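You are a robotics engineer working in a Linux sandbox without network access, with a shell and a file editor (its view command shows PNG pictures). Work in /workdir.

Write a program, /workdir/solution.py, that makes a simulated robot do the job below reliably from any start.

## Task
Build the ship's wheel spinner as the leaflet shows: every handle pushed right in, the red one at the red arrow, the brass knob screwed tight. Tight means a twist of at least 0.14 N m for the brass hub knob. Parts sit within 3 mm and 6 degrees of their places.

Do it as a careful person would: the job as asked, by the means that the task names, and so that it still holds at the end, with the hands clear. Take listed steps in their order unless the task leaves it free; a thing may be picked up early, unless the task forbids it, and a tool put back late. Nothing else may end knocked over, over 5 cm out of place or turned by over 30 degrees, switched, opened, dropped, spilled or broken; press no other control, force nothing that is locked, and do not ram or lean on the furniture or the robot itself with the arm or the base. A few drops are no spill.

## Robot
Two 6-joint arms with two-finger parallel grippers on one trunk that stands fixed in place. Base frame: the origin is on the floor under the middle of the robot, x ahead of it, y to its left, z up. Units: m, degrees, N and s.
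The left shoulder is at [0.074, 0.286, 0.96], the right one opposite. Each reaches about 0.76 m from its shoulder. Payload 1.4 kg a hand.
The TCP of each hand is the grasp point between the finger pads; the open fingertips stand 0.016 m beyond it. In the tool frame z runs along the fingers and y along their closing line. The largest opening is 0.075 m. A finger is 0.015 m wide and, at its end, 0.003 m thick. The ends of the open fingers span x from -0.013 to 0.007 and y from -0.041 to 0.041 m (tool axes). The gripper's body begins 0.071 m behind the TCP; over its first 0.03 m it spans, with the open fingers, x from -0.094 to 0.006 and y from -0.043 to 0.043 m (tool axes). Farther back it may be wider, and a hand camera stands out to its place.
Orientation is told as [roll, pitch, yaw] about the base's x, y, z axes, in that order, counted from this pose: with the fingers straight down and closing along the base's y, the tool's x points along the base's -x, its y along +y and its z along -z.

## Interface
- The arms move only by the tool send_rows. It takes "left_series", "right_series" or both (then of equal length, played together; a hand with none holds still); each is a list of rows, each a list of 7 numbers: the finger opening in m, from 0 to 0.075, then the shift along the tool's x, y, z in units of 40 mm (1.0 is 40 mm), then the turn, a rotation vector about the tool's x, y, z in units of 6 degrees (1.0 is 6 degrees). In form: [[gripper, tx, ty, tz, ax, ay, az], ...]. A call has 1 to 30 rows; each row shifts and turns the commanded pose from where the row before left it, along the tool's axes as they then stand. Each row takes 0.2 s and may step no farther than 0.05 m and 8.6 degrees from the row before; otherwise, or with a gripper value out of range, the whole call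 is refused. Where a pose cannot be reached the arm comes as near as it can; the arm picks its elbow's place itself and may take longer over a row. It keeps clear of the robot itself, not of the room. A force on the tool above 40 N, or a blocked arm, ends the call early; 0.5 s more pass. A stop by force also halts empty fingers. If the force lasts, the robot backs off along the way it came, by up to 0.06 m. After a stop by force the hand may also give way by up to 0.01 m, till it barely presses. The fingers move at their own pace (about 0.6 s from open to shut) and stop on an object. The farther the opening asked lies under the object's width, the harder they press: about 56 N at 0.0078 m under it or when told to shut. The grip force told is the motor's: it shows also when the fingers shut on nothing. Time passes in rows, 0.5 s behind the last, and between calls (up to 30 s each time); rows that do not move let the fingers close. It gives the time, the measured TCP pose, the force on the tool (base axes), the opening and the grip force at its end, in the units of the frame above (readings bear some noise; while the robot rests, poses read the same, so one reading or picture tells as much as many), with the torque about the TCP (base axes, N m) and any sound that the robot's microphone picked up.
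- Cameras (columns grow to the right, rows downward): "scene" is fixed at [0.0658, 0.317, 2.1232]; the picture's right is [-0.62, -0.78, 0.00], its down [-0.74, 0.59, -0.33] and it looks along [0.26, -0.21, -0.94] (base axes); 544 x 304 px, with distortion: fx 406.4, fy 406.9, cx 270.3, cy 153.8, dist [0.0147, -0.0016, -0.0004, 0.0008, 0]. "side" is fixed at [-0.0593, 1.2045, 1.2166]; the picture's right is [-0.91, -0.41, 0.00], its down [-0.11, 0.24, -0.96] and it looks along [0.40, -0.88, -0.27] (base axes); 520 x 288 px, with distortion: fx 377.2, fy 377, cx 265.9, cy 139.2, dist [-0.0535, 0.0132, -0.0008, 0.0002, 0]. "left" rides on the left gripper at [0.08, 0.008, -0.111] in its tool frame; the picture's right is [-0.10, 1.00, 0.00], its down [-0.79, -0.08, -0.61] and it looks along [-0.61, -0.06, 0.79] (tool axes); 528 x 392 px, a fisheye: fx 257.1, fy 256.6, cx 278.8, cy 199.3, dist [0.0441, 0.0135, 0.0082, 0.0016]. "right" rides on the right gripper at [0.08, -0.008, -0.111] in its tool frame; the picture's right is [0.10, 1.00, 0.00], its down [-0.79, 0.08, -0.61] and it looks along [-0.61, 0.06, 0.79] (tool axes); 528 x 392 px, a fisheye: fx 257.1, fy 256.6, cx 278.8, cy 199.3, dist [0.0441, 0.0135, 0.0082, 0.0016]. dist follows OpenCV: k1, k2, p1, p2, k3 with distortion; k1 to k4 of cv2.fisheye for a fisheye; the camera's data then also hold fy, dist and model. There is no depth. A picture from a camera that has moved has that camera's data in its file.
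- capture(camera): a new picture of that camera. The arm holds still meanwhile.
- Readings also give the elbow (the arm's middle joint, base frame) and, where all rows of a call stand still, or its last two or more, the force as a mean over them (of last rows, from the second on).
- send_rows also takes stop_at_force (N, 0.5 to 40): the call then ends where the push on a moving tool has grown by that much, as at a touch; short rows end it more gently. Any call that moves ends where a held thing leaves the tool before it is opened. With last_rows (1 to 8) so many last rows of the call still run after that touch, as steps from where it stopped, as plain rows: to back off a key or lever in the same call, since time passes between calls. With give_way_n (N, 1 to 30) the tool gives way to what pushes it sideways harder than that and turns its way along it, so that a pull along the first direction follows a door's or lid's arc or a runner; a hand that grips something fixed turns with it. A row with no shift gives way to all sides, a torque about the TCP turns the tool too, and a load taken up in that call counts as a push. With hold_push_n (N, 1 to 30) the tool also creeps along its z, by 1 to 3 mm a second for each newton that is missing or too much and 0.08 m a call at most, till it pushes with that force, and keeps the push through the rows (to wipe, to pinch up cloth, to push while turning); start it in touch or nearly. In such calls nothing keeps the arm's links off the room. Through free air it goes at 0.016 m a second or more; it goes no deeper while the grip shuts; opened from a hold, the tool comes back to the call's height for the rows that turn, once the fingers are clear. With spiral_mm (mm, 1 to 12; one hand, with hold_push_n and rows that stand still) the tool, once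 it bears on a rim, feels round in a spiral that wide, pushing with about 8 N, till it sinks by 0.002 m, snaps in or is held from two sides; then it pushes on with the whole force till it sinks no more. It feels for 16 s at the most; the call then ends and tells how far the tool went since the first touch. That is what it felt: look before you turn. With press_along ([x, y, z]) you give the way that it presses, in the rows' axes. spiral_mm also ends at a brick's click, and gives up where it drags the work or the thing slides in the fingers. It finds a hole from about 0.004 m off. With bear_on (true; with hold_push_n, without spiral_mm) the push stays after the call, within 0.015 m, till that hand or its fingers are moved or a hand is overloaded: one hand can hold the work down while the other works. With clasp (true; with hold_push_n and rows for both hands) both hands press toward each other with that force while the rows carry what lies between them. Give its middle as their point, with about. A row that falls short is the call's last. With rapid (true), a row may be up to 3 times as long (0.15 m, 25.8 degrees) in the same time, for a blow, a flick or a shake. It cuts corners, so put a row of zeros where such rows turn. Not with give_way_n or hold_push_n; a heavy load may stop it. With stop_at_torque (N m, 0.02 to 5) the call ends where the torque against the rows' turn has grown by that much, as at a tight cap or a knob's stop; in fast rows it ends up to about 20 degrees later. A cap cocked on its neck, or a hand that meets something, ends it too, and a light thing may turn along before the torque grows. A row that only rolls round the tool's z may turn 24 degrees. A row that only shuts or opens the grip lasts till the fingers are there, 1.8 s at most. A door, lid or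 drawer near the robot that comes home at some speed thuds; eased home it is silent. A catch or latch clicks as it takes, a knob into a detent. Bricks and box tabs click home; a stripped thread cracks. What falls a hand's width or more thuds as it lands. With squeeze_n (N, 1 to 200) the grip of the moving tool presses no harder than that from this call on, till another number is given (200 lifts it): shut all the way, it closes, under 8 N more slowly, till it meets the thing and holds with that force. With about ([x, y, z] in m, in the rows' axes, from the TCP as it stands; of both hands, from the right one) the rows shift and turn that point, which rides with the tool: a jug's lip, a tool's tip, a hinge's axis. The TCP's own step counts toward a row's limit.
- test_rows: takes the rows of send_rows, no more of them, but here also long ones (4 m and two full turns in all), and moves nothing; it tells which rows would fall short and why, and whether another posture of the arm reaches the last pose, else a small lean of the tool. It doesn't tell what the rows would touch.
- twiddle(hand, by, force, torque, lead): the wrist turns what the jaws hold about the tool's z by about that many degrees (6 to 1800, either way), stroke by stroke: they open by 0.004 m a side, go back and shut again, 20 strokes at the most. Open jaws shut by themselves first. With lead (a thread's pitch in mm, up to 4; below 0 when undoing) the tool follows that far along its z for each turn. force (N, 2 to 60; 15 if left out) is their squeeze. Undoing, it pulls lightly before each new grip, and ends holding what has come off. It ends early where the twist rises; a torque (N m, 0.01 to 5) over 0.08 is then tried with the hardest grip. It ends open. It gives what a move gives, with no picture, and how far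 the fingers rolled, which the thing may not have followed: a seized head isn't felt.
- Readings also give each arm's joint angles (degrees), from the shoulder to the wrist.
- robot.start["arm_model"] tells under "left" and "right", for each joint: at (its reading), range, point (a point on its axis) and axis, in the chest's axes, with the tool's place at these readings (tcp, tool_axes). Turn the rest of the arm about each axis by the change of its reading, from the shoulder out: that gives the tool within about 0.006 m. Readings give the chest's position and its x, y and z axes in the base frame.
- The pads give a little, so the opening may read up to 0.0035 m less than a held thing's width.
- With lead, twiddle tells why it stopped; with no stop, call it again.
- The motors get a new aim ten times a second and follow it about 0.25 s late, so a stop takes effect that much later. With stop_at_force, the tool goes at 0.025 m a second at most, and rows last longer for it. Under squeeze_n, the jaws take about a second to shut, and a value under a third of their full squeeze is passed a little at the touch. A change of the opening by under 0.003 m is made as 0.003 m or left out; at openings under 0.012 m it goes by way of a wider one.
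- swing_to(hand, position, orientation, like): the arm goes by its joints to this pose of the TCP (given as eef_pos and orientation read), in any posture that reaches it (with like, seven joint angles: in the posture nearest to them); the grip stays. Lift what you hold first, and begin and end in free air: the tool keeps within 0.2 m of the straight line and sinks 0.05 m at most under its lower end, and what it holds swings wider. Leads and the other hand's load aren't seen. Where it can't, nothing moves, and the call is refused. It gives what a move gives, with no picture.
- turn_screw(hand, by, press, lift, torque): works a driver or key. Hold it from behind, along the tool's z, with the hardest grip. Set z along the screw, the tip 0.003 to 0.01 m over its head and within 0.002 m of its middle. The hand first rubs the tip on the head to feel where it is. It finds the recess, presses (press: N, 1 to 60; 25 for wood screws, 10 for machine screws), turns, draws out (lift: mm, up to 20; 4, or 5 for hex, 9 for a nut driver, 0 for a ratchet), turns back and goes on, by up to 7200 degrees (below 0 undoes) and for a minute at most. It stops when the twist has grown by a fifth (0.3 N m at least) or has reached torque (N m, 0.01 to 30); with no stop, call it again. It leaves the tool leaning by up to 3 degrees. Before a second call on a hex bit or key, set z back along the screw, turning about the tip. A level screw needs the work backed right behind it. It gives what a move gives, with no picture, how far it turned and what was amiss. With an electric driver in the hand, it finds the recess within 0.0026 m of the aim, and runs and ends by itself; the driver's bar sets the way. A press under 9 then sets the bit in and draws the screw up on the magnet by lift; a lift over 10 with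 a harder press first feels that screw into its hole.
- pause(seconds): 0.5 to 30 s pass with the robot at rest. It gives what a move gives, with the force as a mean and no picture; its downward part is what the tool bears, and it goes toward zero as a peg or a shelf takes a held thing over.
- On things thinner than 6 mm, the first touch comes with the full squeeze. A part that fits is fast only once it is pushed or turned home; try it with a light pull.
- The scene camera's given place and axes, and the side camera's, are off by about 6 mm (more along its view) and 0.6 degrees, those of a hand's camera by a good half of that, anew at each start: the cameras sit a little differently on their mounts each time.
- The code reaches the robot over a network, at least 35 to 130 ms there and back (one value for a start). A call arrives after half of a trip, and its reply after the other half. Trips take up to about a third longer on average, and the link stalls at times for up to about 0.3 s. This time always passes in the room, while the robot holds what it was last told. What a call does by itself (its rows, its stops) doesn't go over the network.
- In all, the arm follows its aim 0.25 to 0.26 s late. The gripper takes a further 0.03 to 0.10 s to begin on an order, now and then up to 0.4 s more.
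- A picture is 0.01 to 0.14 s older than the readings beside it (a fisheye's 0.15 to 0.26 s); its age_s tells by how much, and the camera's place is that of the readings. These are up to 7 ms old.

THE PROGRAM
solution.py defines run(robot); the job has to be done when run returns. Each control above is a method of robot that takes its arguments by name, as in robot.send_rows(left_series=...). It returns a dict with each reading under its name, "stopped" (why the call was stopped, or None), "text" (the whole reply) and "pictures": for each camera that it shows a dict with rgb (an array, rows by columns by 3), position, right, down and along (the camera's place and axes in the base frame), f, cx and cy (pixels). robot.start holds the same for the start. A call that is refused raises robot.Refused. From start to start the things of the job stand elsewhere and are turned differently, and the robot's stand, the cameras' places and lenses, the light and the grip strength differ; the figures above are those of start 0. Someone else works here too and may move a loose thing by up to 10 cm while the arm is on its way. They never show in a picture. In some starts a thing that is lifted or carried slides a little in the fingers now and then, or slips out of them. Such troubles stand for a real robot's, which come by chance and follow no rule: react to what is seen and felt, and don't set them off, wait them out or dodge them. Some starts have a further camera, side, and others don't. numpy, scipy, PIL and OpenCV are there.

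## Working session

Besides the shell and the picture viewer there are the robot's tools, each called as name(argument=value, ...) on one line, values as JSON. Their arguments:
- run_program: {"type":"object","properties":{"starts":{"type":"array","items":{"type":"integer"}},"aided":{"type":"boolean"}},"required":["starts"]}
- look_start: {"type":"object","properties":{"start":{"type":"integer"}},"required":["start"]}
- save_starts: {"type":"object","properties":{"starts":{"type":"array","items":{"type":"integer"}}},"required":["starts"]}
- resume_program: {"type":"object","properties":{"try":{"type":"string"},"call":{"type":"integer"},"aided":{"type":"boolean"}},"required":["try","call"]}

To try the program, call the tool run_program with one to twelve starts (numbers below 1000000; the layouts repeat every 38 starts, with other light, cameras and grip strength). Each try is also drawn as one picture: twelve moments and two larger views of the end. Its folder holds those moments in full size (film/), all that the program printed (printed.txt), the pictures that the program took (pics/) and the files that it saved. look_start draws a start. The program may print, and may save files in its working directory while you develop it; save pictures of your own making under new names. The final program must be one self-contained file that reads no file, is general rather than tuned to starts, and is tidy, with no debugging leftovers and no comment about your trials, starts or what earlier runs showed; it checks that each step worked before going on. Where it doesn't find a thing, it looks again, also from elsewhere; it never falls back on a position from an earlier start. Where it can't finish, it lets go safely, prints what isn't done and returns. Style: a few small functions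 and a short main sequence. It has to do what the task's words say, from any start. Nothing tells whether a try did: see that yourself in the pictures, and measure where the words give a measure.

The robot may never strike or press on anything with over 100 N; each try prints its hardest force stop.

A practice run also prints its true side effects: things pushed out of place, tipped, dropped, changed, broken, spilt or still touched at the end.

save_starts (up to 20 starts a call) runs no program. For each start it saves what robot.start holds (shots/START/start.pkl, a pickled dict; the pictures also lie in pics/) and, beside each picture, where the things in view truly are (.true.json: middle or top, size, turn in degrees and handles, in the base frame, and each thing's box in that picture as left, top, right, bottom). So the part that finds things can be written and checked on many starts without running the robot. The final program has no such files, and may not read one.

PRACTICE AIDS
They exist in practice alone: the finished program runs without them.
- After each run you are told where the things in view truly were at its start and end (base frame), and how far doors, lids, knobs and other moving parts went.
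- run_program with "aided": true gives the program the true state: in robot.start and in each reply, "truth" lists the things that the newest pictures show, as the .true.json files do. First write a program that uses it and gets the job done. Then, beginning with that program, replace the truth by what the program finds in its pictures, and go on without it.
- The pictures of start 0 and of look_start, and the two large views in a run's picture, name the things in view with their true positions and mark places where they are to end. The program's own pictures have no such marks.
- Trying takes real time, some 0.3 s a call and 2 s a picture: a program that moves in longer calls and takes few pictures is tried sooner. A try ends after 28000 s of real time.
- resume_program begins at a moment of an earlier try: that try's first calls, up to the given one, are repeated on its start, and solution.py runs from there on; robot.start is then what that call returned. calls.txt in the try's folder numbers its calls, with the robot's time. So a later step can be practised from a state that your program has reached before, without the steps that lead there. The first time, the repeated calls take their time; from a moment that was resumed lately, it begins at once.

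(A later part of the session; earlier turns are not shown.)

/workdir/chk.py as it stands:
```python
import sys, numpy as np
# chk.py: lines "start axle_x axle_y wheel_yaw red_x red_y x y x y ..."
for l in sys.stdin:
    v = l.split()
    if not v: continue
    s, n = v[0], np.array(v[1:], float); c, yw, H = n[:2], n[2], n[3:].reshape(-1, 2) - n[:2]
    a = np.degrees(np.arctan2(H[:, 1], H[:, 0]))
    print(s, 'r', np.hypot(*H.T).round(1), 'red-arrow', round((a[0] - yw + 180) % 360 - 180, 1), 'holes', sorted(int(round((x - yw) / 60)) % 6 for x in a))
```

run_program(starts=[247,248,249,250,251,252,253,254,255,256,257,258])

```text
start 247: the program ran to its end; ended at 1037 s after 675 calls; force stops 0; side effects: none; picture: runs/049_start247/film.png
truly, at the start (base frame, m): numbered spinner base middle [0.433, 0.148, 0.797], turned -92.0 degrees; ship wheel middle [0.423, 0.51, 0.78], turned 167.0 degrees; wheel handle middle [0.367, -0.118, 0.788], turned 176.0 degrees; wheel handle middle [0.375, -0.243, 0.788], turned 176.0 degrees; wheel handle middle [0.425, -0.114, 0.788], turned 176.0 degrees; red wheel handle middle [0.433, -0.239, 0.788], turned 176.0 degrees; wheel handle middle [0.482, -0.11, 0.788], turned 176.0 degrees; wheel handle middle [0.491, -0.235, 0.788], turned 176.0 degrees; brass hub knob middle [0.556, -0.12, 0.781], turned -157.0 degrees; handle board middle [0.451, -0.176, 0.773], turned -86.0 degrees
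truly, at the end (base frame, m): numbered spinner base middle [0.44, 0.157, 0.797], turned -100.0 degrees; ship wheel middle [0.439, 0.157, 0.811], turned -68.0 degrees; wheel handle middle [0.501, 0.237, 0.81], turned -49.0 degrees; wheel handle middle [0.339, 0.171, 0.81], turned 69.0 degrees; wheel handle middle [0.54, 0.142, 0.81], turned 92.0 degrees; red wheel handle middle [0.477, 0.063, 0.81], turned 33.0 degrees; wheel handle middle [0.401, 0.251, 0.81], turned 11.0 degrees; wheel handle middle [0.377, 0.077, 0.81], turned 130.0 degrees; brass hub knob middle [0.44, 0.157, 0.836], turned -59.0 degrees; handle board middle [0.45, -0.176, 0.773], turned -86.0 degrees; wheel board middle [0.447, 0.482, 0.771], turned -91.0 degrees; side plate middle [0.43, -0.59, 0.77], turned -90.0 degrees; striped menu card middle [0.677, -0.304, 0.799], turned -121.0 degrees; wrapped lifebuoy biscuit middle [0.694, -0.437, 0.831], turned -119.0 degrees; wrapped lifebuoy biscuit middle [0.695, -0.436, 0.813], turned -122.0 degrees; wrapped sailboat biscuit middle [0.695, -0.437, 0.795], turned -123.0 degrees

start 248: the program ran to its end; ended at 936 s after 611 calls; force stops 0; side effects: none; picture: runs/049_start248/film.png
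truly, at the start (base frame, m): numbered spinner base middle [0.467, 0.203, 0.797], turned 105.0 degrees; ship wheel middle [0.418, 0.477, 0.78], turned 60.0 degrees; wheel handle middle [0.38, -0.057, 0.788], turned 174.0 degrees; wheel handle middle [0.384, -0.182, 0.788], turned 174.0 degrees; wheel handle middle [0.438, -0.056, 0.788], turned 174.0 degrees; red wheel handle middle [0.442, -0.18, 0.788], turned 174.0 degrees; wheel handle middle [0.496, -0.054, 0.788], turned 174.0 degrees; wheel handle middle [0.5, -0.179, 0.788], turned 174.0 degrees; brass hub knob middle [0.575, -0.055, 0.781], turned -34.0 degrees; handle board middle [0.462, -0.118, 0.773], turned -88.0 degrees; striped menu card middle [0.677, -0.254, 0.799], turned -121.0 degrees; wheel board middle [0.462, 0.515, 0.771], turned -90.0 degrees; spinner leaflet middle [0.72, 0.18, 0.893], turned -90.0 degrees
truly, at the end (base frame, m): numbered spinner base middle [0.472, 0.214, 0.797], turned 98.0 degrees; ship wheel middle [0.472, 0.215, 0.811], turned -68.0 degrees; wheel handle middle [0.535, 0.294, 0.81], turned 153.0 degrees; wheel handle middle [0.372, 0.228, 0.81], turned 72.0 degrees; wheel handle middle [0.572, 0.201, 0.81], turned -109.0 degrees; red wheel handle middle [0.51, 0.121, 0.81], turned -169.0 degrees; wheel handle middle [0.433, 0.308, 0.81], turned 12.0 degrees; wheel handle middle [0.41, 0.135, 0.81], turned 114.0 degrees; brass hub knob middle [0.472, 0.214, 0.836], turned 63.0 degrees; handle board middle [0.462, -0.118, 0.773], turned -88.0 degrees; wheel board middle [0.462, 0.514, 0.771], turned -90.0 degrees; side plate middle [0.43, -0.54, 0.77], turned -90.0 degrees; striped menu card middle [0.677, -0.254, 0.799], turned -121.0 degrees; wrapped lifebuoy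 biscuit middle [0.694, -0.387, 0.831], turned -119.0 degrees; wrapped lifebuoy biscuit middle [0.695, -0.386, 0.813], turned -122.0 degrees; wrapped sailboat biscuit middle [0.695, -0.387, 0.795], turned -123.0 degrees

start 249: the program ran to its end; ended at 359 s after 189 calls; force stops 0; side effects: none; picture: runs/049_start249/film.png
truly, at the start (base frame, m): numbered spinner base middle [0.413, 0.088, 0.797], turned -106.0 degrees; ship wheel middle [0.377, 0.425, 0.78], turned 178.0 degrees; wheel handle middle [0.315, -0.162, 0.788], turned 173.0 degrees; wheel handle middle [0.317, -0.287, 0.788], turned 173.0 degrees; wheel handle middle [0.373, -0.161, 0.788], turned 173.0 degrees; red wheel handle middle [0.375, -0.286, 0.788], turned 173.0 degrees; wheel handle middle [0.431, -0.16, 0.788], turned 173.0 degrees; wheel handle middle [0.433, -0.285, 0.788], turned 173.0 degrees; brass hub knob middle [0.476, -0.183, 0.781], turned 97.0 degrees; handle board middle [0.396, -0.224, 0.773], turned -89.0 degrees; striped menu card middle [0.627, -0.354, 0.799], turned -121.0 degrees; spinner leaflet middle [0.67, 0.08, 0.893], turned -90.0 degrees; wrapped lifebuoy biscuit middle [0.644, -0.487, 0.831], turned -119.0 degrees; wrapped whale biscuit middle [0.704, -0.385, 0.831], turned -119.0 degrees
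truly, at the end (base frame, m): numbered spinner base middle [0.397, 0.083, 0.797], turned -114.0 degrees; ship wheel middle [0.398, 0.083, 0.811], turned 25.0 degrees; wheel handle middle [0.315, -0.162, 0.788], turned 180.0 degrees; wheel handle middle [0.317, -0.287, 0.788], turned 180.0 degrees; wheel handle middle [0.373, -0.161, 0.788], turned 180.0 degrees; red wheel handle middle [0.375, -0.286, 0.788], turned 180.0 degrees; wheel handle middle [0.431, -0.16, 0.788], turned 180.0 degrees; wheel handle middle [0.433, -0.285, 0.788], turned 180.0 degrees; brass hub knob middle [0.187, 0.112, 0.061], turned 98.0 degrees; handle board middle [0.396, -0.224, 0.773], turned -89.0 degrees; wheel board middle [0.404, 0.413, 0.771], turned -86.0 degrees; striped menu card middle [0.627, -0.354, 0.799], turned -121.0 degrees; striped menu card middle [0.644, 0.456, 0.802], turned -55.0 degrees; side plate middle [0.38, -0.64, 0.77], turned -90.0 degrees; wrapped lifebuoy biscuit middle [0.644, -0.487, 0.831], turned -119.0 degrees; wrapped lifebuoy biscuit middle [0.645, -0.486, 0.813], turned -122.0 degrees
Trying again, because a part slipped out of the fingers.
Trying again, because the knob is not to be seen.
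Trying again, because the knob is not to be seen.
Trying again, because the knob is not to be seen.
Trying again, because the knob is not to be seen.
Trying again, because the knob is not to be seen.
Giving up, because the knob is not to be seen. Not done: fit knob, find arrow, fit handle, fit handle, fit handle, fit handle, fit handle, fit handle

start 250: the program ran to its end; ended at 1031 s after 655 calls; force stops 0; side effects: none; picture: runs/049_start250/film.png
truly, at the start (base frame, m): numbered spinner base middle [0.405, 0.017, 0.797], turned 172.0 degrees; ship wheel middle [0.392, 0.268, 0.78], turned 180.0 degrees; wheel handle middle [0.329, -0.224, 0.788], turned 173.0 degrees; wheel handle middle [0.331, -0.349, 0.788], turned 173.0 degrees; wheel handle middle [0.387, -0.223, 0.788], turned 173.0 degrees; red wheel handle middle [0.389, -0.348, 0.788], turned 173.0 degrees; wheel handle middle [0.445, -0.222, 0.788], turned 173.0 degrees; wheel handle middle [0.447, -0.347, 0.788], turned 173.0 degrees; brass hub knob middle [0.497, -0.254, 0.781], turned -89.0 degrees; handle board middle [0.41, -0.286, 0.773], turned -89.0 degrees; striped menu card middle [0.627, -0.404, 0.799], turned -121.0 degrees; spinner leaflet middle [0.67, 0.03, 0.893], turned -90.0 degrees; wheel board middle [0.402, 0.364, 0.771], turned -92.0 degrees
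truly, at the end (base frame, m): numbered spinner base middle [0.416, 0.027, 0.797], turned 165.0 degrees; ship wheel middle [0.416, 0.027, 0.811], turned -76.0 degrees; wheel handle middle [0.489, 0.097, 0.81], turned 145.0 degrees; wheel handle middle [0.319, 0.055, 0.81], turned -68.0 degrees; wheel handle middle [0.513, -0.001, 0.81], turned 85.0 degrees; red wheel handle middle [0.441, -0.071, 0.81], turned -177.0 degrees; wheel handle middle [0.39, 0.126, 0.81], turned 3.0 degrees; wheel handle middle [0.344, -0.044, 0.81], turned 119.0 degrees; brass hub knob middle [0.416, 0.027, 0.836], turned 8.0 degrees; handle board middle [0.41, -0.286, 0.773], turned -89.0 degrees; wheel board middle [0.402, 0.364, 0.771], turned -92.0 degrees; striped menu card middle [0.627, -0.404, 0.799], turned -121.0 degrees; striped menu card middle [0.644, 0.406, 0.802], turned -55.0 degrees; wrapped lifebuoy biscuit middle [0.644, -0.537, 0.831], turned -119.0 degrees; wrapped whale biscuit middle [0.669, 0.501, 0.831], turned -53.0 degrees; wrapped lifebuoy biscuit middle [0.666, 0.5, 0.813], turned -55.0 degrees

start 251: the program ran to its end; ended at 900 s after 577 calls; force stops 0; side effects: none; picture: runs/049_start251/film.png
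truly, at the start (base frame, m): numbered spinner base middle [0.44, 0.078, 0.797], turned -4.0 degrees; ship wheel middle [0.452, 0.441, 0.78], turned 56.0 degrees; wheel handle middle [0.373, -0.148, 0.788], turned 170.0 degrees; wheel handle middle [0.367, -0.273, 0.788], turned 170.0 degrees; wheel handle middle [0.431, -0.15, 0.788], turned 170.0 degrees; red wheel handle middle [0.425, -0.275, 0.788], turned 170.0 degrees; wheel handle middle [0.489, -0.153, 0.788], turned 170.0 degrees; wheel handle middle [0.483, -0.278, 0.788], turned 170.0 degrees; brass hub knob middle [0.539, -0.188, 0.781], turned -92.0 degrees; handle board middle [0.45, -0.214, 0.773], turned -92.0 degrees; striped menu card middle [0.677, -0.304, 0.799], turned -121.0 degrees; side plate middle [0.43, -0.59, 0.77], turned -90.0 degrees
truly, at the end (base frame, m): numbered spinner base middle [0.449, 0.088, 0.797], turned -11.0 degrees; ship wheel middle [0.449, 0.088, 0.811], turned -72.0 degrees; wheel handle middle [0.516, 0.164, 0.81], turned -52.0 degrees; wheel handle middle [0.35, 0.108, 0.81], turned 65.0 degrees; wheel handle middle [0.549, 0.068, 0.81], turned -112.0 degrees; red wheel handle middle [0.482, -0.009, 0.81], turned -174.0 degrees; wheel handle middle [0.417, 0.184, 0.81], turned 8.0 degrees; wheel handle middle [0.382, 0.012, 0.81], turned 126.0 degrees; brass hub knob middle [0.449, 0.088, 0.836], turned 0.0 degrees; handle board middle [0.449, -0.214, 0.773], turned -92.0 degrees; wheel board middle [0.452, 0.441, 0.771], turned -94.0 degrees; side plate middle [0.43, -0.59, 0.77], turned -90.0 degrees; striped menu card middle [0.677, -0.304, 0.799], turned -121.0 degrees; wrapped lifebuoy biscuit middle [0.694, -0.437, 0.831], turned -119.0 degrees; wrapped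 lifebuoy biscuit middle [0.695, -0.436, 0.813], turned -122.0 degrees; wrapped sailboat biscuit middle [0.695, -0.437, 0.795], turned -123.0 degrees

start 252: the program ran to its end; ended at 964 s after 632 calls; force stops 0; side effects: none; picture: runs/049_start252/film.png
truly, at the start (base frame, m): numbered spinner base middle [0.458, 0.174, 0.797], turned 90.0 degrees; ship wheel middle [0.413, 0.483, 0.78], turned 133.0 degrees; wheel handle middle [0.386, -0.078, 0.788], turned 171.0 degrees; wheel handle middle [0.383, -0.203, 0.788], turned 171.0 degrees; wheel handle middle [0.444, -0.079, 0.788], turned 171.0 degrees; red wheel handle middle [0.441, -0.204, 0.788], turned 171.0 degrees; wheel handle middle [0.502, -0.081, 0.788], turned 171.0 degrees; wheel handle middle [0.499, -0.206, 0.788], turned 171.0 degrees; brass hub knob middle [0.553, -0.115, 0.781], turned -91.0 degrees; handle board middle [0.465, -0.143, 0.773], turned -91.0 degrees; striped menu card middle [0.677, -0.254, 0.799], turned -121.0 degrees; spinner leaflet middle [0.72, 0.18, 0.893], turned -90.0 degrees
truly, at the end (base frame, m): numbered spinner base middle [0.466, 0.188, 0.797], turned 83.0 degrees; ship wheel middle [0.466, 0.188, 0.811], turned -70.0 degrees; wheel handle middle [0.531, 0.265, 0.81], turned -53.0 degrees; wheel handle middle [0.366, 0.205, 0.81], turned 68.0 degrees; wheel handle middle [0.566, 0.17, 0.81], turned -114.0 degrees; red wheel handle middle [0.501, 0.093, 0.81], turned -170.0 degrees; wheel handle middle [0.431, 0.283, 0.81], turned 10.0 degrees; wheel handle middle [0.401, 0.11, 0.81], turned 128.0 degrees; brass hub knob middle [0.466, 0.188, 0.836], turned 2.0 degrees; handle board middle [0.463, -0.143, 0.773],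 turned -91.0 degrees; wheel board middle [0.462, 0.515, 0.771], turned -90.0 degrees; side plate middle [0.43, -0.54, 0.77], turned -90.0 degrees; striped menu card middle [0.677, -0.254, 0.799], turned -121.0 degrees; wrapped lifebuoy biscuit middle [0.694, -0.387, 0.831], turned -119.0 degrees; wrapped lifebuoy biscuit middle [0.695, -0.386, 0.813], turned -122.0 degrees; wrapped sailboat biscuit middle [0.695, -0.387, 0.795], turned -123.0 degrees

start 253: the program ran to its end; ended at 1045 s after 691 calls; force stops 0; side effects: none; picture: runs/049_start253/film.png
truly, at the start (base frame, m): numbered spinner base middle [0.399, 0.057, 0.797], turned 178.0 degrees; ship wheel middle [0.366, 0.318, 0.78], turned -165.0 degrees; wheel handle middle [0.339, -0.243, 0.788], turned 172.0 degrees; wheel handle middle [0.339, -0.368, 0.788], turned 172.0 degrees; wheel handle middle [0.397, -0.242, 0.788], turned 172.0 degrees; red wheel handle middle [0.397, -0.367, 0.788], turned 172.0 degrees; wheel handle middle [0.455, -0.242, 0.788], turned 172.0 degrees; wheel handle middle [0.455, -0.367, 0.788], turned 172.0 degrees; brass hub knob middle [0.517, -0.277, 0.781], turned 150.0 degrees; handle board middle [0.419, -0.306, 0.773], turned -90.0 degrees; spinner leaflet middle [0.67, 0.03, 0.893], turned -90.0 degrees; striped menu card middle [0.627, -0.404, 0.799], turned -121.0 degrees; wheel board middle [0.392, 0.357, 0.771], turned -89.0 degrees
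truly, at the end (base frame, m): numbered spinner base middle [0.405, 0.068, 0.797], turned 163.0 degrees; ship wheel middle [0.405, 0.068, 0.811], turned -72.0 degrees; wheel handle middle [0.472, 0.144, 0.81], turned -52.0 degrees; wheel handle middle [0.306, 0.088, 0.81], turned 68.0 degrees; wheel handle middle [0.504, 0.047, 0.81], turned -113.0 degrees; red wheel handle middle [0.437, -0.029, 0.81], turned -173.0 degrees; wheel handle middle [0.373, 0.164, 0.81], turned 8.0 degrees; wheel handle middle [0.337, -0.008, 0.81], turned 125.0 degrees; brass hub knob middle [0.405, 0.068, 0.836], turned -116.0 degrees; wheel board middle [0.392, 0.357, 0.771], turned -89.0 degrees; handle board middle [0.419, -0.306, 0.773], turned -90.0 degrees; striped menu card middle [0.627, -0.404, 0.799], turned -121.0 degrees; striped menu card middle [0.644, 0.406, 0.802], turned -55.0 degrees; wrapped whale biscuit middle [0.669, 0.501, 0.831], turned -53.0 degrees; wrapped lifebuoy biscuit middle [0.644, -0.537, 0.831], turned -119.0 degrees; wrapped lifebuoy biscuit middle [0.666, 0.5, 0.813], turned -55.0 degrees
Trying again, because a handle is not right in.

start 254: the program ran to its end; ended at 997 s after 606 calls; force stops 0; side effects: none; picture: runs/049_start254/film.png
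truly, at the start (base frame, m): numbered spinner base middle [0.396, 0.038, 0.797], turned -91.0 degrees; ship wheel middle [0.36, 0.334, 0.78], turned -22.0 degrees; wheel handle middle [0.329, -0.224, 0.788], turned 167.0 degrees; wheel handle middle [0.318, -0.348, 0.788], turned 167.0 degrees; wheel handle middle [0.387, -0.229, 0.788], turned 167.0 degrees; red wheel handle middle [0.375, -0.353, 0.788], turned 167.0 degrees; wheel handle middle [0.445, -0.234, 0.788], turned 167.0 degrees; wheel handle middle [0.433, -0.359, 0.788], turned 167.0 degrees; brass hub knob middle [0.484, -0.264, 0.781], turned -78.0 degrees; handle board middle [0.403, -0.294, 0.773], turned -95.0 degrees; spinner leaflet middle [0.67, 0.03, 0.893], turned -90.0 degrees; striped menu card middle [0.627, -0.404, 0.799], turned -121.0 degrees; wheel board middle [0.398, 0.339, 0.771], turned -90.0 degrees
truly, at the end (base frame, m): numbered spinner base middle [0.403, 0.052, 0.797], turned -100.0 degrees; ship wheel middle [0.403, 0.052, 0.811], turned -72.0 degrees; wheel handle middle [0.47, 0.128, 0.81], turned -52.0 degrees; wheel handle middle [0.372, 0.148, 0.81], turned -150.0 degrees; wheel handle middle [0.502, 0.031, 0.81], turned -113.0 degrees; red wheel handle middle [0.436, -0.045, 0.81], turned -173.0 degrees; wheel handle middle [0.303, 0.072, 0.81], turned 67.0 degrees; wheel handle middle [0.335, -0.023, 0.81], turned -6.0 degrees; brass hub knob middle [0.403, 0.052, 0.836], turned 17.0 degrees; wheel board middle [0.398, 0.339, 0.771], turned -90.0 degrees; handle board middle [0.403, -0.294, 0.773], turned -95.0 degrees; striped menu card middle [0.627, -0.404, 0.799], turned -121.0 degrees; striped menu card middle [0.644, 0.406, 0.802], turned -55.0 degrees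; wrapped lifebuoy biscuit middle [0.644, -0.537, 0.831], turned -119.0 degrees; wrapped whale biscuit middle [0.669, 0.501, 0.831], turned -53.0 degrees; wrapped lifebuoy biscuit middle [0.645, -0.536, 0.813], turned -122.0 degrees
Trying again, because a handle is not right in.

start 255: the program ran to its end; ended at 1052 s after 721 calls; force stops 0; side effects: none; picture: runs/049_start255/film.png
truly, at the start (base frame, m): numbered spinner base middle [0.521, 0.112, 0.797], turned -88.0 degrees; ship wheel middle [0.467, 0.367, 0.78], turned -113.0 degrees; wheel handle middle [0.427, -0.128, 0.788], turned 174.0 degrees; wheel handle middle [0.432, -0.253, 0.788], turned 174.0 degrees; wheel handle middle [0.485, -0.126, 0.788], turned 174.0 degrees; red wheel handle middle [0.49, -0.251, 0.788], turned 174.0 degrees; wheel handle middle [0.543, -0.124, 0.788], turned 174.0 degrees; wheel handle middle [0.548, -0.249, 0.788], turned 174.0 degrees; brass hub knob middle [0.619, -0.154, 0.781], turned -111.0 degrees; side plate middle [0.48, -0.64, 0.77], turned -90.0 degrees; handle board middle [0.509, -0.188, 0.773], turned -88.0 degrees
truly, at the end (base frame, m): numbered spinner base middle [0.527, 0.121, 0.797], turned -89.0 degrees; ship wheel middle [0.527, 0.121, 0.811], turned -80.0 degrees; wheel handle middle [0.604, 0.187, 0.81], turned -61.0 degrees; wheel handle middle [0.432, 0.156, 0.81], turned 58.0 degrees; wheel handle middle [0.623, 0.086, 0.81], turned -123.0 degrees; red wheel handle middle [0.546, 0.021, 0.81], turned 179.0 degrees; wheel handle middle [0.51, 0.221, 0.81], turned -3.0 degrees; wheel handle middle [0.45, 0.056, 0.81], turned 118.0 degrees; brass hub knob middle [0.527, 0.121, 0.836], turned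 -15.0 degrees; wheel board middle [0.501, 0.404, 0.771], turned -86.0 degrees; handle board middle [0.508, -0.188, 0.773], turned -88.0 degrees; side plate middle [0.48, -0.64, 0.77], turned -90.0 degrees; striped menu card middle [0.727, -0.354, 0.799], turned -121.0 degrees

start 256: the program ran to its end; ended at 966 s after 640 calls; force stops 0; side effects: none; picture: runs/049_start256/film.png
truly, at the start (base frame, m): numbered spinner base middle [0.467, 0.137, 0.797], turned 107.0 degrees; ship wheel middle [0.46, 0.463, 0.78], turned 60.0 degrees; wheel handle middle [0.381, -0.115, 0.788], turned 167.0 degrees; wheel handle middle [0.371, -0.24, 0.788], turned 167.0 degrees; wheel handle middle [0.439, -0.12, 0.788], turned 167.0 degrees; red wheel handle middle [0.429, -0.244, 0.788], turned 167.0 degrees; wheel handle middle [0.497, -0.125, 0.788], turned 167.0 degrees; wheel handle middle [0.486, -0.249, 0.788], turned 167.0 degrees; brass hub knob middle [0.546, -0.162, 0.781], turned -95.0 degrees; side plate middle [0.43, -0.59, 0.77], turned -90.0 degrees; handle board middle [0.456, -0.185, 0.773], turned -95.0 degrees
truly, at the end (base frame, m): numbered spinner base middle [0.474, 0.151, 0.797], turned 102.0 degrees; ship wheel middle [0.473, 0.151, 0.811], turned -72.0 degrees; wheel handle middle [0.541, 0.226, 0.81], turned -55.0 degrees; wheel handle middle [0.374, 0.172, 0.81], turned 67.0 degrees; wheel handle middle [0.572, 0.13, 0.81], turned -113.0 degrees; red wheel handle middle [0.505, 0.055, 0.81], turned -173.0 degrees; wheel handle middle [0.442, 0.247, 0.81], turned 6.0 degrees; wheel handle middle [0.406, 0.076, 0.81], turned 126.0 degrees; brass hub knob middle [0.474, 0.151, 0.836], turned 1.0 degrees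; handle board middle [0.455, -0.185, 0.773], turned -95.0 degrees; wheel board middle [0.46, 0.463, 0.771], turned -90.0 degrees; side plate middle [0.43, -0.59, 0.77], turned -90.0 degrees; striped menu card middle [0.677, -0.304, 0.799], turned -121.0 degrees; wrapped lifebuoy biscuit middle [0.694, -0.437, 0.831], turned -119.0 degrees; wrapped lifebuoy biscuit middle [0.695, -0.436, 0.813], turned -122.0 degrees; spinner leaflet middle [0.72, 0.13, 0.893], turned -90.0 degrees

start 257: the program ran to its end; ended at 956 s after 611 calls; force stops 0; side effects: none; picture: runs/049_start257/film.png
truly, at the start (base frame, m): numbered spinner base middle [0.428, 0.126, 0.797], turned 2.0 degrees; ship wheel middle [0.394, 0.465, 0.78], turned -127.0 degrees; wheel handle middle [0.364, -0.137, 0.788], turned 174.0 degrees; wheel handle middle [0.368, -0.262, 0.788], turned 174.0 degrees; wheel handle middle [0.422, -0.135, 0.788], turned 174.0 degrees; red wheel handle middle [0.426, -0.26, 0.788], turned 174.0 degrees; wheel handle middle [0.48, -0.133, 0.788], turned 174.0 degrees; wheel handle middle [0.483, -0.258, 0.788], turned 174.0 degrees; brass hub knob middle [0.533, -0.165, 0.781], turned -88.0 degrees; side plate middle [0.43, -0.59, 0.77], turned -90.0 degrees; handle board middle [0.446, -0.198, 0.773], turned -88.0 degrees
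truly, at the end (base frame, m): numbered spinner base middle [0.431, 0.141, 0.797], turned -7.0 degrees; ship wheel middle [0.431, 0.141, 0.811], turned -72.0 degrees; wheel handle middle [0.499, 0.216, 0.81], turned 149.0 degrees; wheel handle middle [0.332, 0.161, 0.81], turned 68.0 degrees; wheel handle middle [0.53, 0.121, 0.81], turned -113.0 degrees; red wheel handle middle [0.462, 0.045, 0.81], turned 29.0 degrees; wheel handle middle [0.4, 0.238, 0.81], turned -151.0 degrees; wheel handle middle [0.363, 0.066, 0.81], turned 125.0 degrees; brass hub knob middle [0.431, 0.141, 0.836], turned 8.0 degrees; handle board middle [0.444, -0.198, 0.773], turned -89.0 degrees; wheel board middle [0.447, 0.471, 0.771], turned -91.0 degrees; side plate middle [0.43, -0.59, 0.77], turned -90.0 degrees; striped menu card middle [0.677, -0.304, 0.799], turned -121.0 degrees; wrapped lifebuoy biscuit middle [0.694, -0.437, 0.831], turned -119.0 degrees; wrapped lifebuoy biscuit middle [0.695, -0.436, 0.813], turned -122.0 degrees; wrapped sailboat biscuit middle [0.695, -0.437, 0.795], turned -123.0 degrees

start 258: the program ran to its end; ended at 953 s after 620 calls; force stops 0; side effects: none; picture: runs/049_start258/film.png
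truly, at the start (base frame, m): numbered spinner base middle [0.467, 0.125, 0.797], turned -102.0 degrees; ship wheel middle [0.405, 0.495, 0.78], turned 45.0 degrees; wheel handle middle [0.381, -0.125, 0.788], turned 173.0 degrees; wheel handle middle [0.383, -0.25, 0.788], turned 173.0 degrees; wheel handle middle [0.439, -0.124, 0.788], turned 173.0 degrees; red wheel handle middle [0.441, -0.249, 0.788], turned 173.0 degrees; wheel handle middle [0.497, -0.123, 0.788], turned 173.0 degrees; wheel handle middle [0.499, -0.248, 0.788], turned 173.0 degrees; brass hub knob middle [0.549, -0.155, 0.781], turned -89.0 degrees; handle board middle [0.462, -0.187, 0.773], turned -89.0 degrees
truly, at the end (base frame, m): numbered spinner base middle [0.475, 0.142, 0.797], turned -114.0 degrees; ship wheel middle [0.475, 0.142, 0.811], turned -71.0 degrees; wheel handle middle [0.542, 0.218, 0.81], turned -55.0 degrees; wheel handle middle [0.375, 0.162, 0.81], turned 65.0 degrees; wheel handle middle [0.574, 0.122, 0.81], turned -113.0 degrees; red wheel handle middle [0.507, 0.045, 0.81], turned -176.0 degrees; wheel handle middle [0.443, 0.238, 0.81], turned 4.0 degrees; wheel handle middle [0.408, 0.065, 0.81], turned 127.0 degrees; brass hub knob middle [0.475, 0.142, 0.836], turned 1.0 degrees; handle board middle [0.462, -0.187, 0.773], turned -89.0 degrees; wheel board middle [0.453, 0.467, 0.771], turned -87.0 degrees; side plate middle [0.43, -0.59, 0.77], turned -90.0 degrees; striped menu card middle [0.677, -0.304, 0.799], turned -121.0 degrees; wrapped lifebuoy biscuit middle [0.694, -0.437, 0.831], turned -119.0 degrees; wrapped lifebuoy biscuit middle [0.695, -0.436, 0.813], turned -122.0 degrees; wrapped sailboat biscuit middle [0.695, -0.437, 0.795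], turned -123.0 degrees
```

View /workdir/runs/049_start249/film.png

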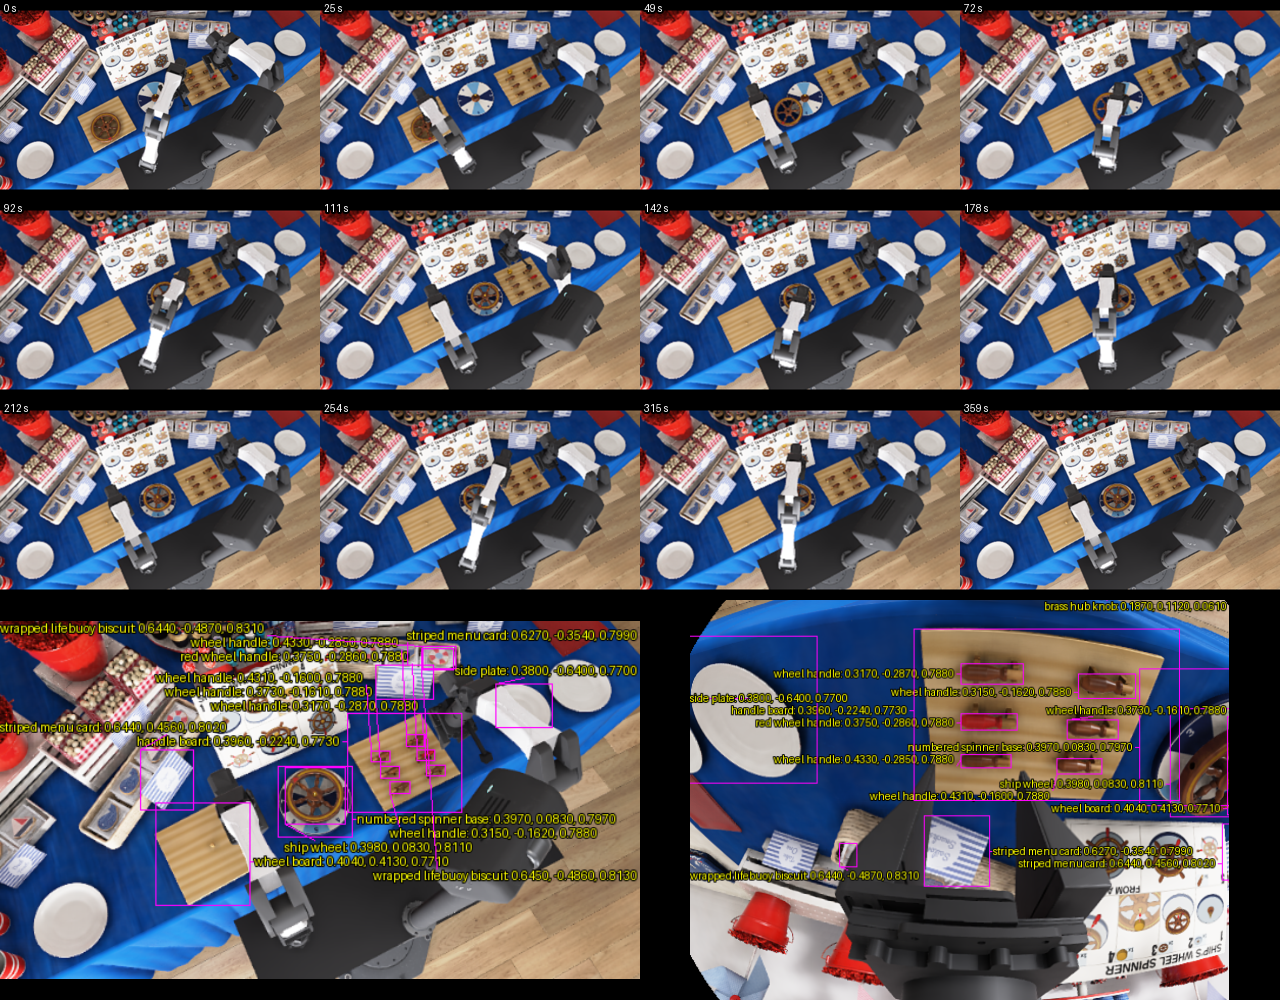

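```bash
cd /workdir && sed -n 60,130p runs/049_start249/calls.txt | cut -c1-220; ls runs/049_start249/pics | tr '\n' ' ' | cut -c1-3000; wc -l src/*
```

```text
60 95.9 s send_rows
61 97.3 s send_rows
62 98.5 s pause
63 98.6 s capture
64 100.8 s send_rows
65 104.9 s send_rows
66 107.2 s send_rows
67 108.4 s pause
68 108.5 s capture
69 110.7 s send_rows
70 111.7 s send_rows
71 112.8 s pause
72 113.0 s capture
73 114.5 s send_rows
74 115.7 s pause
75 115.8 s capture
76 117.6 s send_rows
77 119.1 s send_rows
78 120.2 s pause
79 120.3 s capture
80 121.8 s send_rows
81 126.5 s send_rows
82 127.7 s send_rows
83 130.3 s send_rows
84 131.8 s send_rows
85 133.2 s send_rows
86 134.5 s send_rows
87 139.8 s send_rows
88 142.5 s send_rows
89 143.5 s send_rows
90 144.6 s pause
91 144.8 s capture
92 150.2 s send_rows
93 151.4 s pause
94 151.5 s capture
95 154.8 s send_rows
96 155.9 s pause
97 156.1 s capture
98 167.9 s send_rows
99 168.9 s send_rows
100 170.1 s pause
101 170.2 s capture
102 173.3 s send_rows
103 174.4 s pause
104 174.6 s capture
105 178.2 s send_rows
106 179.4 s pause
107 179.5 s capture
108 183.3 s send_rows
109 184.1 s send_rows
110 185.3 s pause
111 185.4 s capture
112 188.8 s send_rows
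113 189.9 s pause
114 190.1 s capture
115 193.2 s send_rows
116 194.3 s pause
117 194.5 s capture
118 198.3 s send_rows
119 199.4 s pause
120 199.5 s capture
121 203.6 s send_rows
122 204.7 s pause
123 204.8 s capture
124 211.6 s send_rows
125 215.3 s send_rows
126 216.4 s pause
127 216.6 s capture
128 219.6 s send_rows
129 220.7 s pause
130 220.8 s capture
000_left.json 000_left.png 000_right.json 000_right.png 000_scene.json 000_scene.png 000_side.json 000_side.png 003_right.json 003_right.png 008_left.json 008_left.png 012_left.json 012_left.png 017_left.json 017_left.png 021_left.json 021_left.png 027_left.json 027_left.png 037_left.json 037_left.png 041_left.json 041_left.png 044_left.json 044_left.png 050_left.json 050_left.png 056_left.json 056_left.png 060_left.json 060_left.png 063_left.json 063_left.png 067_left.json 067_left.png 071_left.json 071_left.png 077_left.json 077_left.png 083_right.json 083_right.png 088_right.json 088_right.png 091_right.json 091_right.png 096_right.json 096_right.png 111_left.json 111_left.png 115_left.json 115_left.png 118_left.json 118_left.png 123_left.json 123_left.png 126_left.json 126_left.png 130_left.json 130_left.png 134_left.json 134_left.png 138_left.json 138_left.png 141_left.json 141_left.png 145_left.json 145_left.png 148_left.json 148_left.png 153_left.json 153_left.png 156_left.json 156_left.png 160_left.json 160_left.png 163_left.json 163_left.png 168_left.json 168_left.png 171_left.json 171_left.png 175_left.json 175_left.png 178_left.json 178_left.png 183_left.json 183_left.png 186_left.json 186_left.png 190_left.json 190_left.png 193_left.json 193_left.png 198_left.json 198_left.png 201_left.json 201_left.png 204_left.json 204_left.png 208_left.json 208_left.png 213_left.json 213_left.png 216_left.json 216_left.png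 219_left.json 219_left.png 222_left.json 222_left.png 
   95 src/a_geom.py
   47 src/b_view.py
  153 src/c_fit.py
  108 src/d_models.py
  128 src/e_search.py
  160 src/f_hand.py
  284 src/g_job.py
  238 src/h_knob.py
  327 src/i_handles.py
 1540 total
```

```bash
cd /workdir && python3 chk.py <<'EOF'
247 439 157 -68 477 63 501 237 339 171 540 142 401 251 377 77
248 472 215 -68 510 121 535 294 372 228 572 201 433 308 410 135
250 416 27 -76 441 -71 489 97 319 55 513 -1 390 126 344 -44
251 449 88 -72 482 -9 516 164 350 108 549 68 417 184 382 12
252 466 188 -70 501 93 531 265 366 205 566 170 431 283 401 110
253 405 68 -72 437 -29 472 144 306 88 504 47 373 164 337 -8
254 403 52 -72 436 -45 470 128 372 148 502 31 303 72 335 -23
255 527 121 -80 546 21 604 187 432 156 623 86 510 221 450 56
256 473 151 -72 505 55 541 226 374 172 572 130 442 247 406 76
257 431 141 -72 462 45 499 216 332 161 530 121 400 238 363 66
258 475 142 -71 507 45 542 218 375 162 574 122 443 238 408 65
EOF
grep -n "^def \|^class \|    def " solution.py
```

```text
247 r [101.4 101.2 101.  102.1 101.4 101.2] red-arrow 0.0 holes [0, 1, 2, 3, 4, 5]
248 r [101.4 101.  100.8 101.  100.8 101.2] red-arrow 0.0 holes [0, 1, 2, 3, 4, 5]
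250 r [101.1 101.1 101.  101.  102.4 101.1] red-arrow 0.3 holes [0, 1, 2, 3, 4, 5]
251 r [102.5 101.3 101.  102.  101.2 101.3] red-arrow 0.8 holes [0, 1, 2, 3, 4, 5]
252 r [101.2 100.8 101.4 101.6 101.2 101.5] red-arrow 0.2 holes [0, 1, 2, 3, 4, 5]
253 r [102.1 101.3 101.  101.2 101.2 102. ] red-arrow 0.3 holes [0, 1, 2, 3, 4, 5]
254 r [102.5 101.3 100.9 101.2 102.  101.2] red-arrow 0.8 holes [0, 1, 2, 3, 4, 5]
255 r [101.8 101.4 101.2 102.2 101.4 100.8] red-arrow 0.8 holes [0, 1, 2, 3, 4, 5]
256 r [101.2 101.2 101.2 101.2 100.9 100.6] red-arrow 0.4 holes [0, 1, 2, 3, 4, 5]
257 r [100.9 101.2 101.  101.  101.8 101.2] red-arrow -0.1 holes [0, 1, 2, 3, 4, 5]
258 r [102.1 101.3 102.  101.  101.2 102.1] red-arrow -0.7 holes [0, 1, 2, 3, 4, 5]
22:def pose(position=(0, 0, 0), rotation=np.eye(3)):
28:def shift(x=0.0, y=0.0, z=0.0):
32:def turn(axis, degrees):
36:def above(T, height):
40:def about(centre, degrees, axis=Z):
45:def apply(T, points):
49:def apart(A, B):
53:def rotvec(T):
57:def nudge(step):
61:def unit(v):
65:def wrap(degrees, period=360.0):
69:def azimuth(v):
73:def yaw(T):
77:def tilt(T):
81:def upright(T, height):
86:def radial(degrees):
94:def tool_pose(position, orientation):
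100:class View:
103:    def __init__(self, picture):
113:    def project(self, points):
128:    def sample(self, image, pixels):
131:    def plan(self, centre, half, step):
138:    def without(self, T, shapes, margin=2):
145:def redness(rgb):
149:def lightness(rgb):
153:def yellowness(rgb):
157:def warmth(rgb):
161:def brownness(rgb):
165:def ratio(rgb, a, b):
169:def brassiness(rgb):
173:def greenness(rgb):
177:def liveliness(rgb):
181:def circle(radius, height=0.0, first=0.0, last=360.0, count=48):
185:def segment(a, b, count):
189:def box(low, high):
193:def lathe(profile):
198:def outline(view, T, corners, gap=3.0):
211:def flanks(view, T, profile, count):
221:def silhouette(view, T, shapes, margin=0):
230:def seek_edges(view, T, lines, span):
263:def fit(bodies, spans, common=FIXED):
272:    def placed(amounts):
276:    def misses(amounts):
334:def finger_edge(z, side, opening, outer):
339:def gripper_shapes(opening):
349:def fingers_model(view, T):
357:def base_model(view, T):
366:def board_model(view, T):
370:def hole_edge(angle):
376:def wheel_model(view, T):
390:def handle_model(view, T):
395:def held_handle_model(view, T):
399:def knob_model(view, T):
408:def match(image, seen, template, weight):
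410:    def over(a, b):
421:def search(view, near, reach, part, count):
441:def draw_base(x, y, eye):
446:def draw_board(x, y, eye):
451:def draw_shapes(shapes, margin):
453:    def draw(x, y, eye):
463:def dial_tone(rgb):
467:def pine_tone(rgb):
471:def brown_tone(rgb):
475:def brass_tone(rgb):
491:def track(view, part, guess, slack=None):
497:def find(view, part, near, reach, count=2):
506:def sight(view, part, near, reach=0.13):
515:def arrow_marks(view, T):
521:def handle_colour(view, T):
535:class Failed(Exception):
539:class Slipped(Failed):
542:    def __init__(self, place):
547:def held_pose(position, heading, lean):
552:class Hand:
555:    def __init__(self, robot, name):
566:    def note(self, reply):
572:    def pose(self):
575:    def as_read(self, T):
578:    def bearing(self, T):
581:    def ease(self, T):
598:    def eased(self, T):
603:    def play(self, path, **options):
619:    def line(self, target, step=0.02):
625:    def miss(self, target):
629:    def move(self, target, within=0.004, step=0.02):
639:    def travel(self, target, height, within=0.004):
648:    def push(self, direction, force, rows):
651:    def grip(self, opening):
660:    def find_mount(self, picture):
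670:    def look(self):
683:    def level(self, view, T, height):
699:class Job:
702:    def __init__(self, robot):
716:def easiest(options, poses, cost):
721:def gaze(hand, place):
723:    def over(lean):
728:def views(hand, place, from_here=True):
737:def look_for(hand, part, near, reach, from_here=True):
745:def survey(job):
752:def approach(hand, thing, grip_on, see, heights):
765:def take(hand, grip, width):
780:def let_go(hand, opening):
785:def park(hand):
791:def stand_back(hand):
811:def rim_grip(wheel, angle, side, lean):
817:def seat_of(job):
821:def base_under(view, wheel, facing):
831:def see_spinner(job, hand, view, play=AT_REST):
850:def find_spinner(job, hand, from_here=True):
857:def find_wheel(job, from_here=True, reach=0.13):
863:def plan_rim_grip(job):
867:    def poses(way):
871:    def cost(way):
881:def pick_wheel(job):
885:    def see(_):
910:def check_held_wheel(hand, view):
918:def see_held_wheel(job):
930:def lower_wheel(job, goal):
934:    def aim(height):
937:    def centre(height, within):
956:def is_seated(job):
963:def mount_wheel(job):
978:def knob_grip(knob, heading, lean):
982:def on_axle(job, height):
986:def ground(job, T):
993:def see_board(job, hand, view):
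1001:def landmarks(job, place):
1007:def along_sight(camera, T, height):
1013:def find_knob(job, hand, from_here=True):
1023:def knob_heading(job, hand, lean):
1025:    def poses(aside):
1028:    def cost(aside):
1037:def pick_knob(job, hand, lean):
1049:def free_spot(job):
1051:    def room(spot):
1055:    def reach(spot):
1063:def pass_knob(job):
1071:    def aim(height):
1082:def fetch_knob(job, lean):
1084:    def left_reaches():
1100:def see_held_knob(job):
1114:def start_knob(job, heading, lean):
1118:    def aim(place):
1141:def see_knob_on_stud(job):
1152:def twist(job, degrees, torque):
1161:def screw_knob(job, heading, lean, swing):
1181:def fit_knob(job):
1210:def handle_grip(handle, lean):
1214:def in_hole(wheel, depth):
1219:def find_arrow(job):
1231:def turn_wheel(job, axle, degrees):
1240:def present_hole(job):
1251:        def see(_):
1267:def centred(held):
1273:def stray_handle(job, colour, place, from_here=True):
1290:def lay_down(job, cradle):
1300:def lay_back(job, colour, empty):
1304:    def see(*places, from_here=True):
1311:    def cost(option):
1314:    def grip_on(T):
1331:def in_cradle(view, T):
1337:def find_handle(job, colour):
1353:def handle_lean(job, handle):
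1360:def pick_handle(job, colour, cradle):
1363:    def see(_):
1369:    def grip_on(T):
1378:def see_held_handle(job, gripped):
1391:def try_hole(job, gripped, aside):
1409:def insert_handle(job):
1427:def handle_depth(job, view):
1435:def push_again(job):
1447:def check_handle(job):
1460:def fit_handle(job):
1483:def attempt(job, step):
1500:def run(robot):
```

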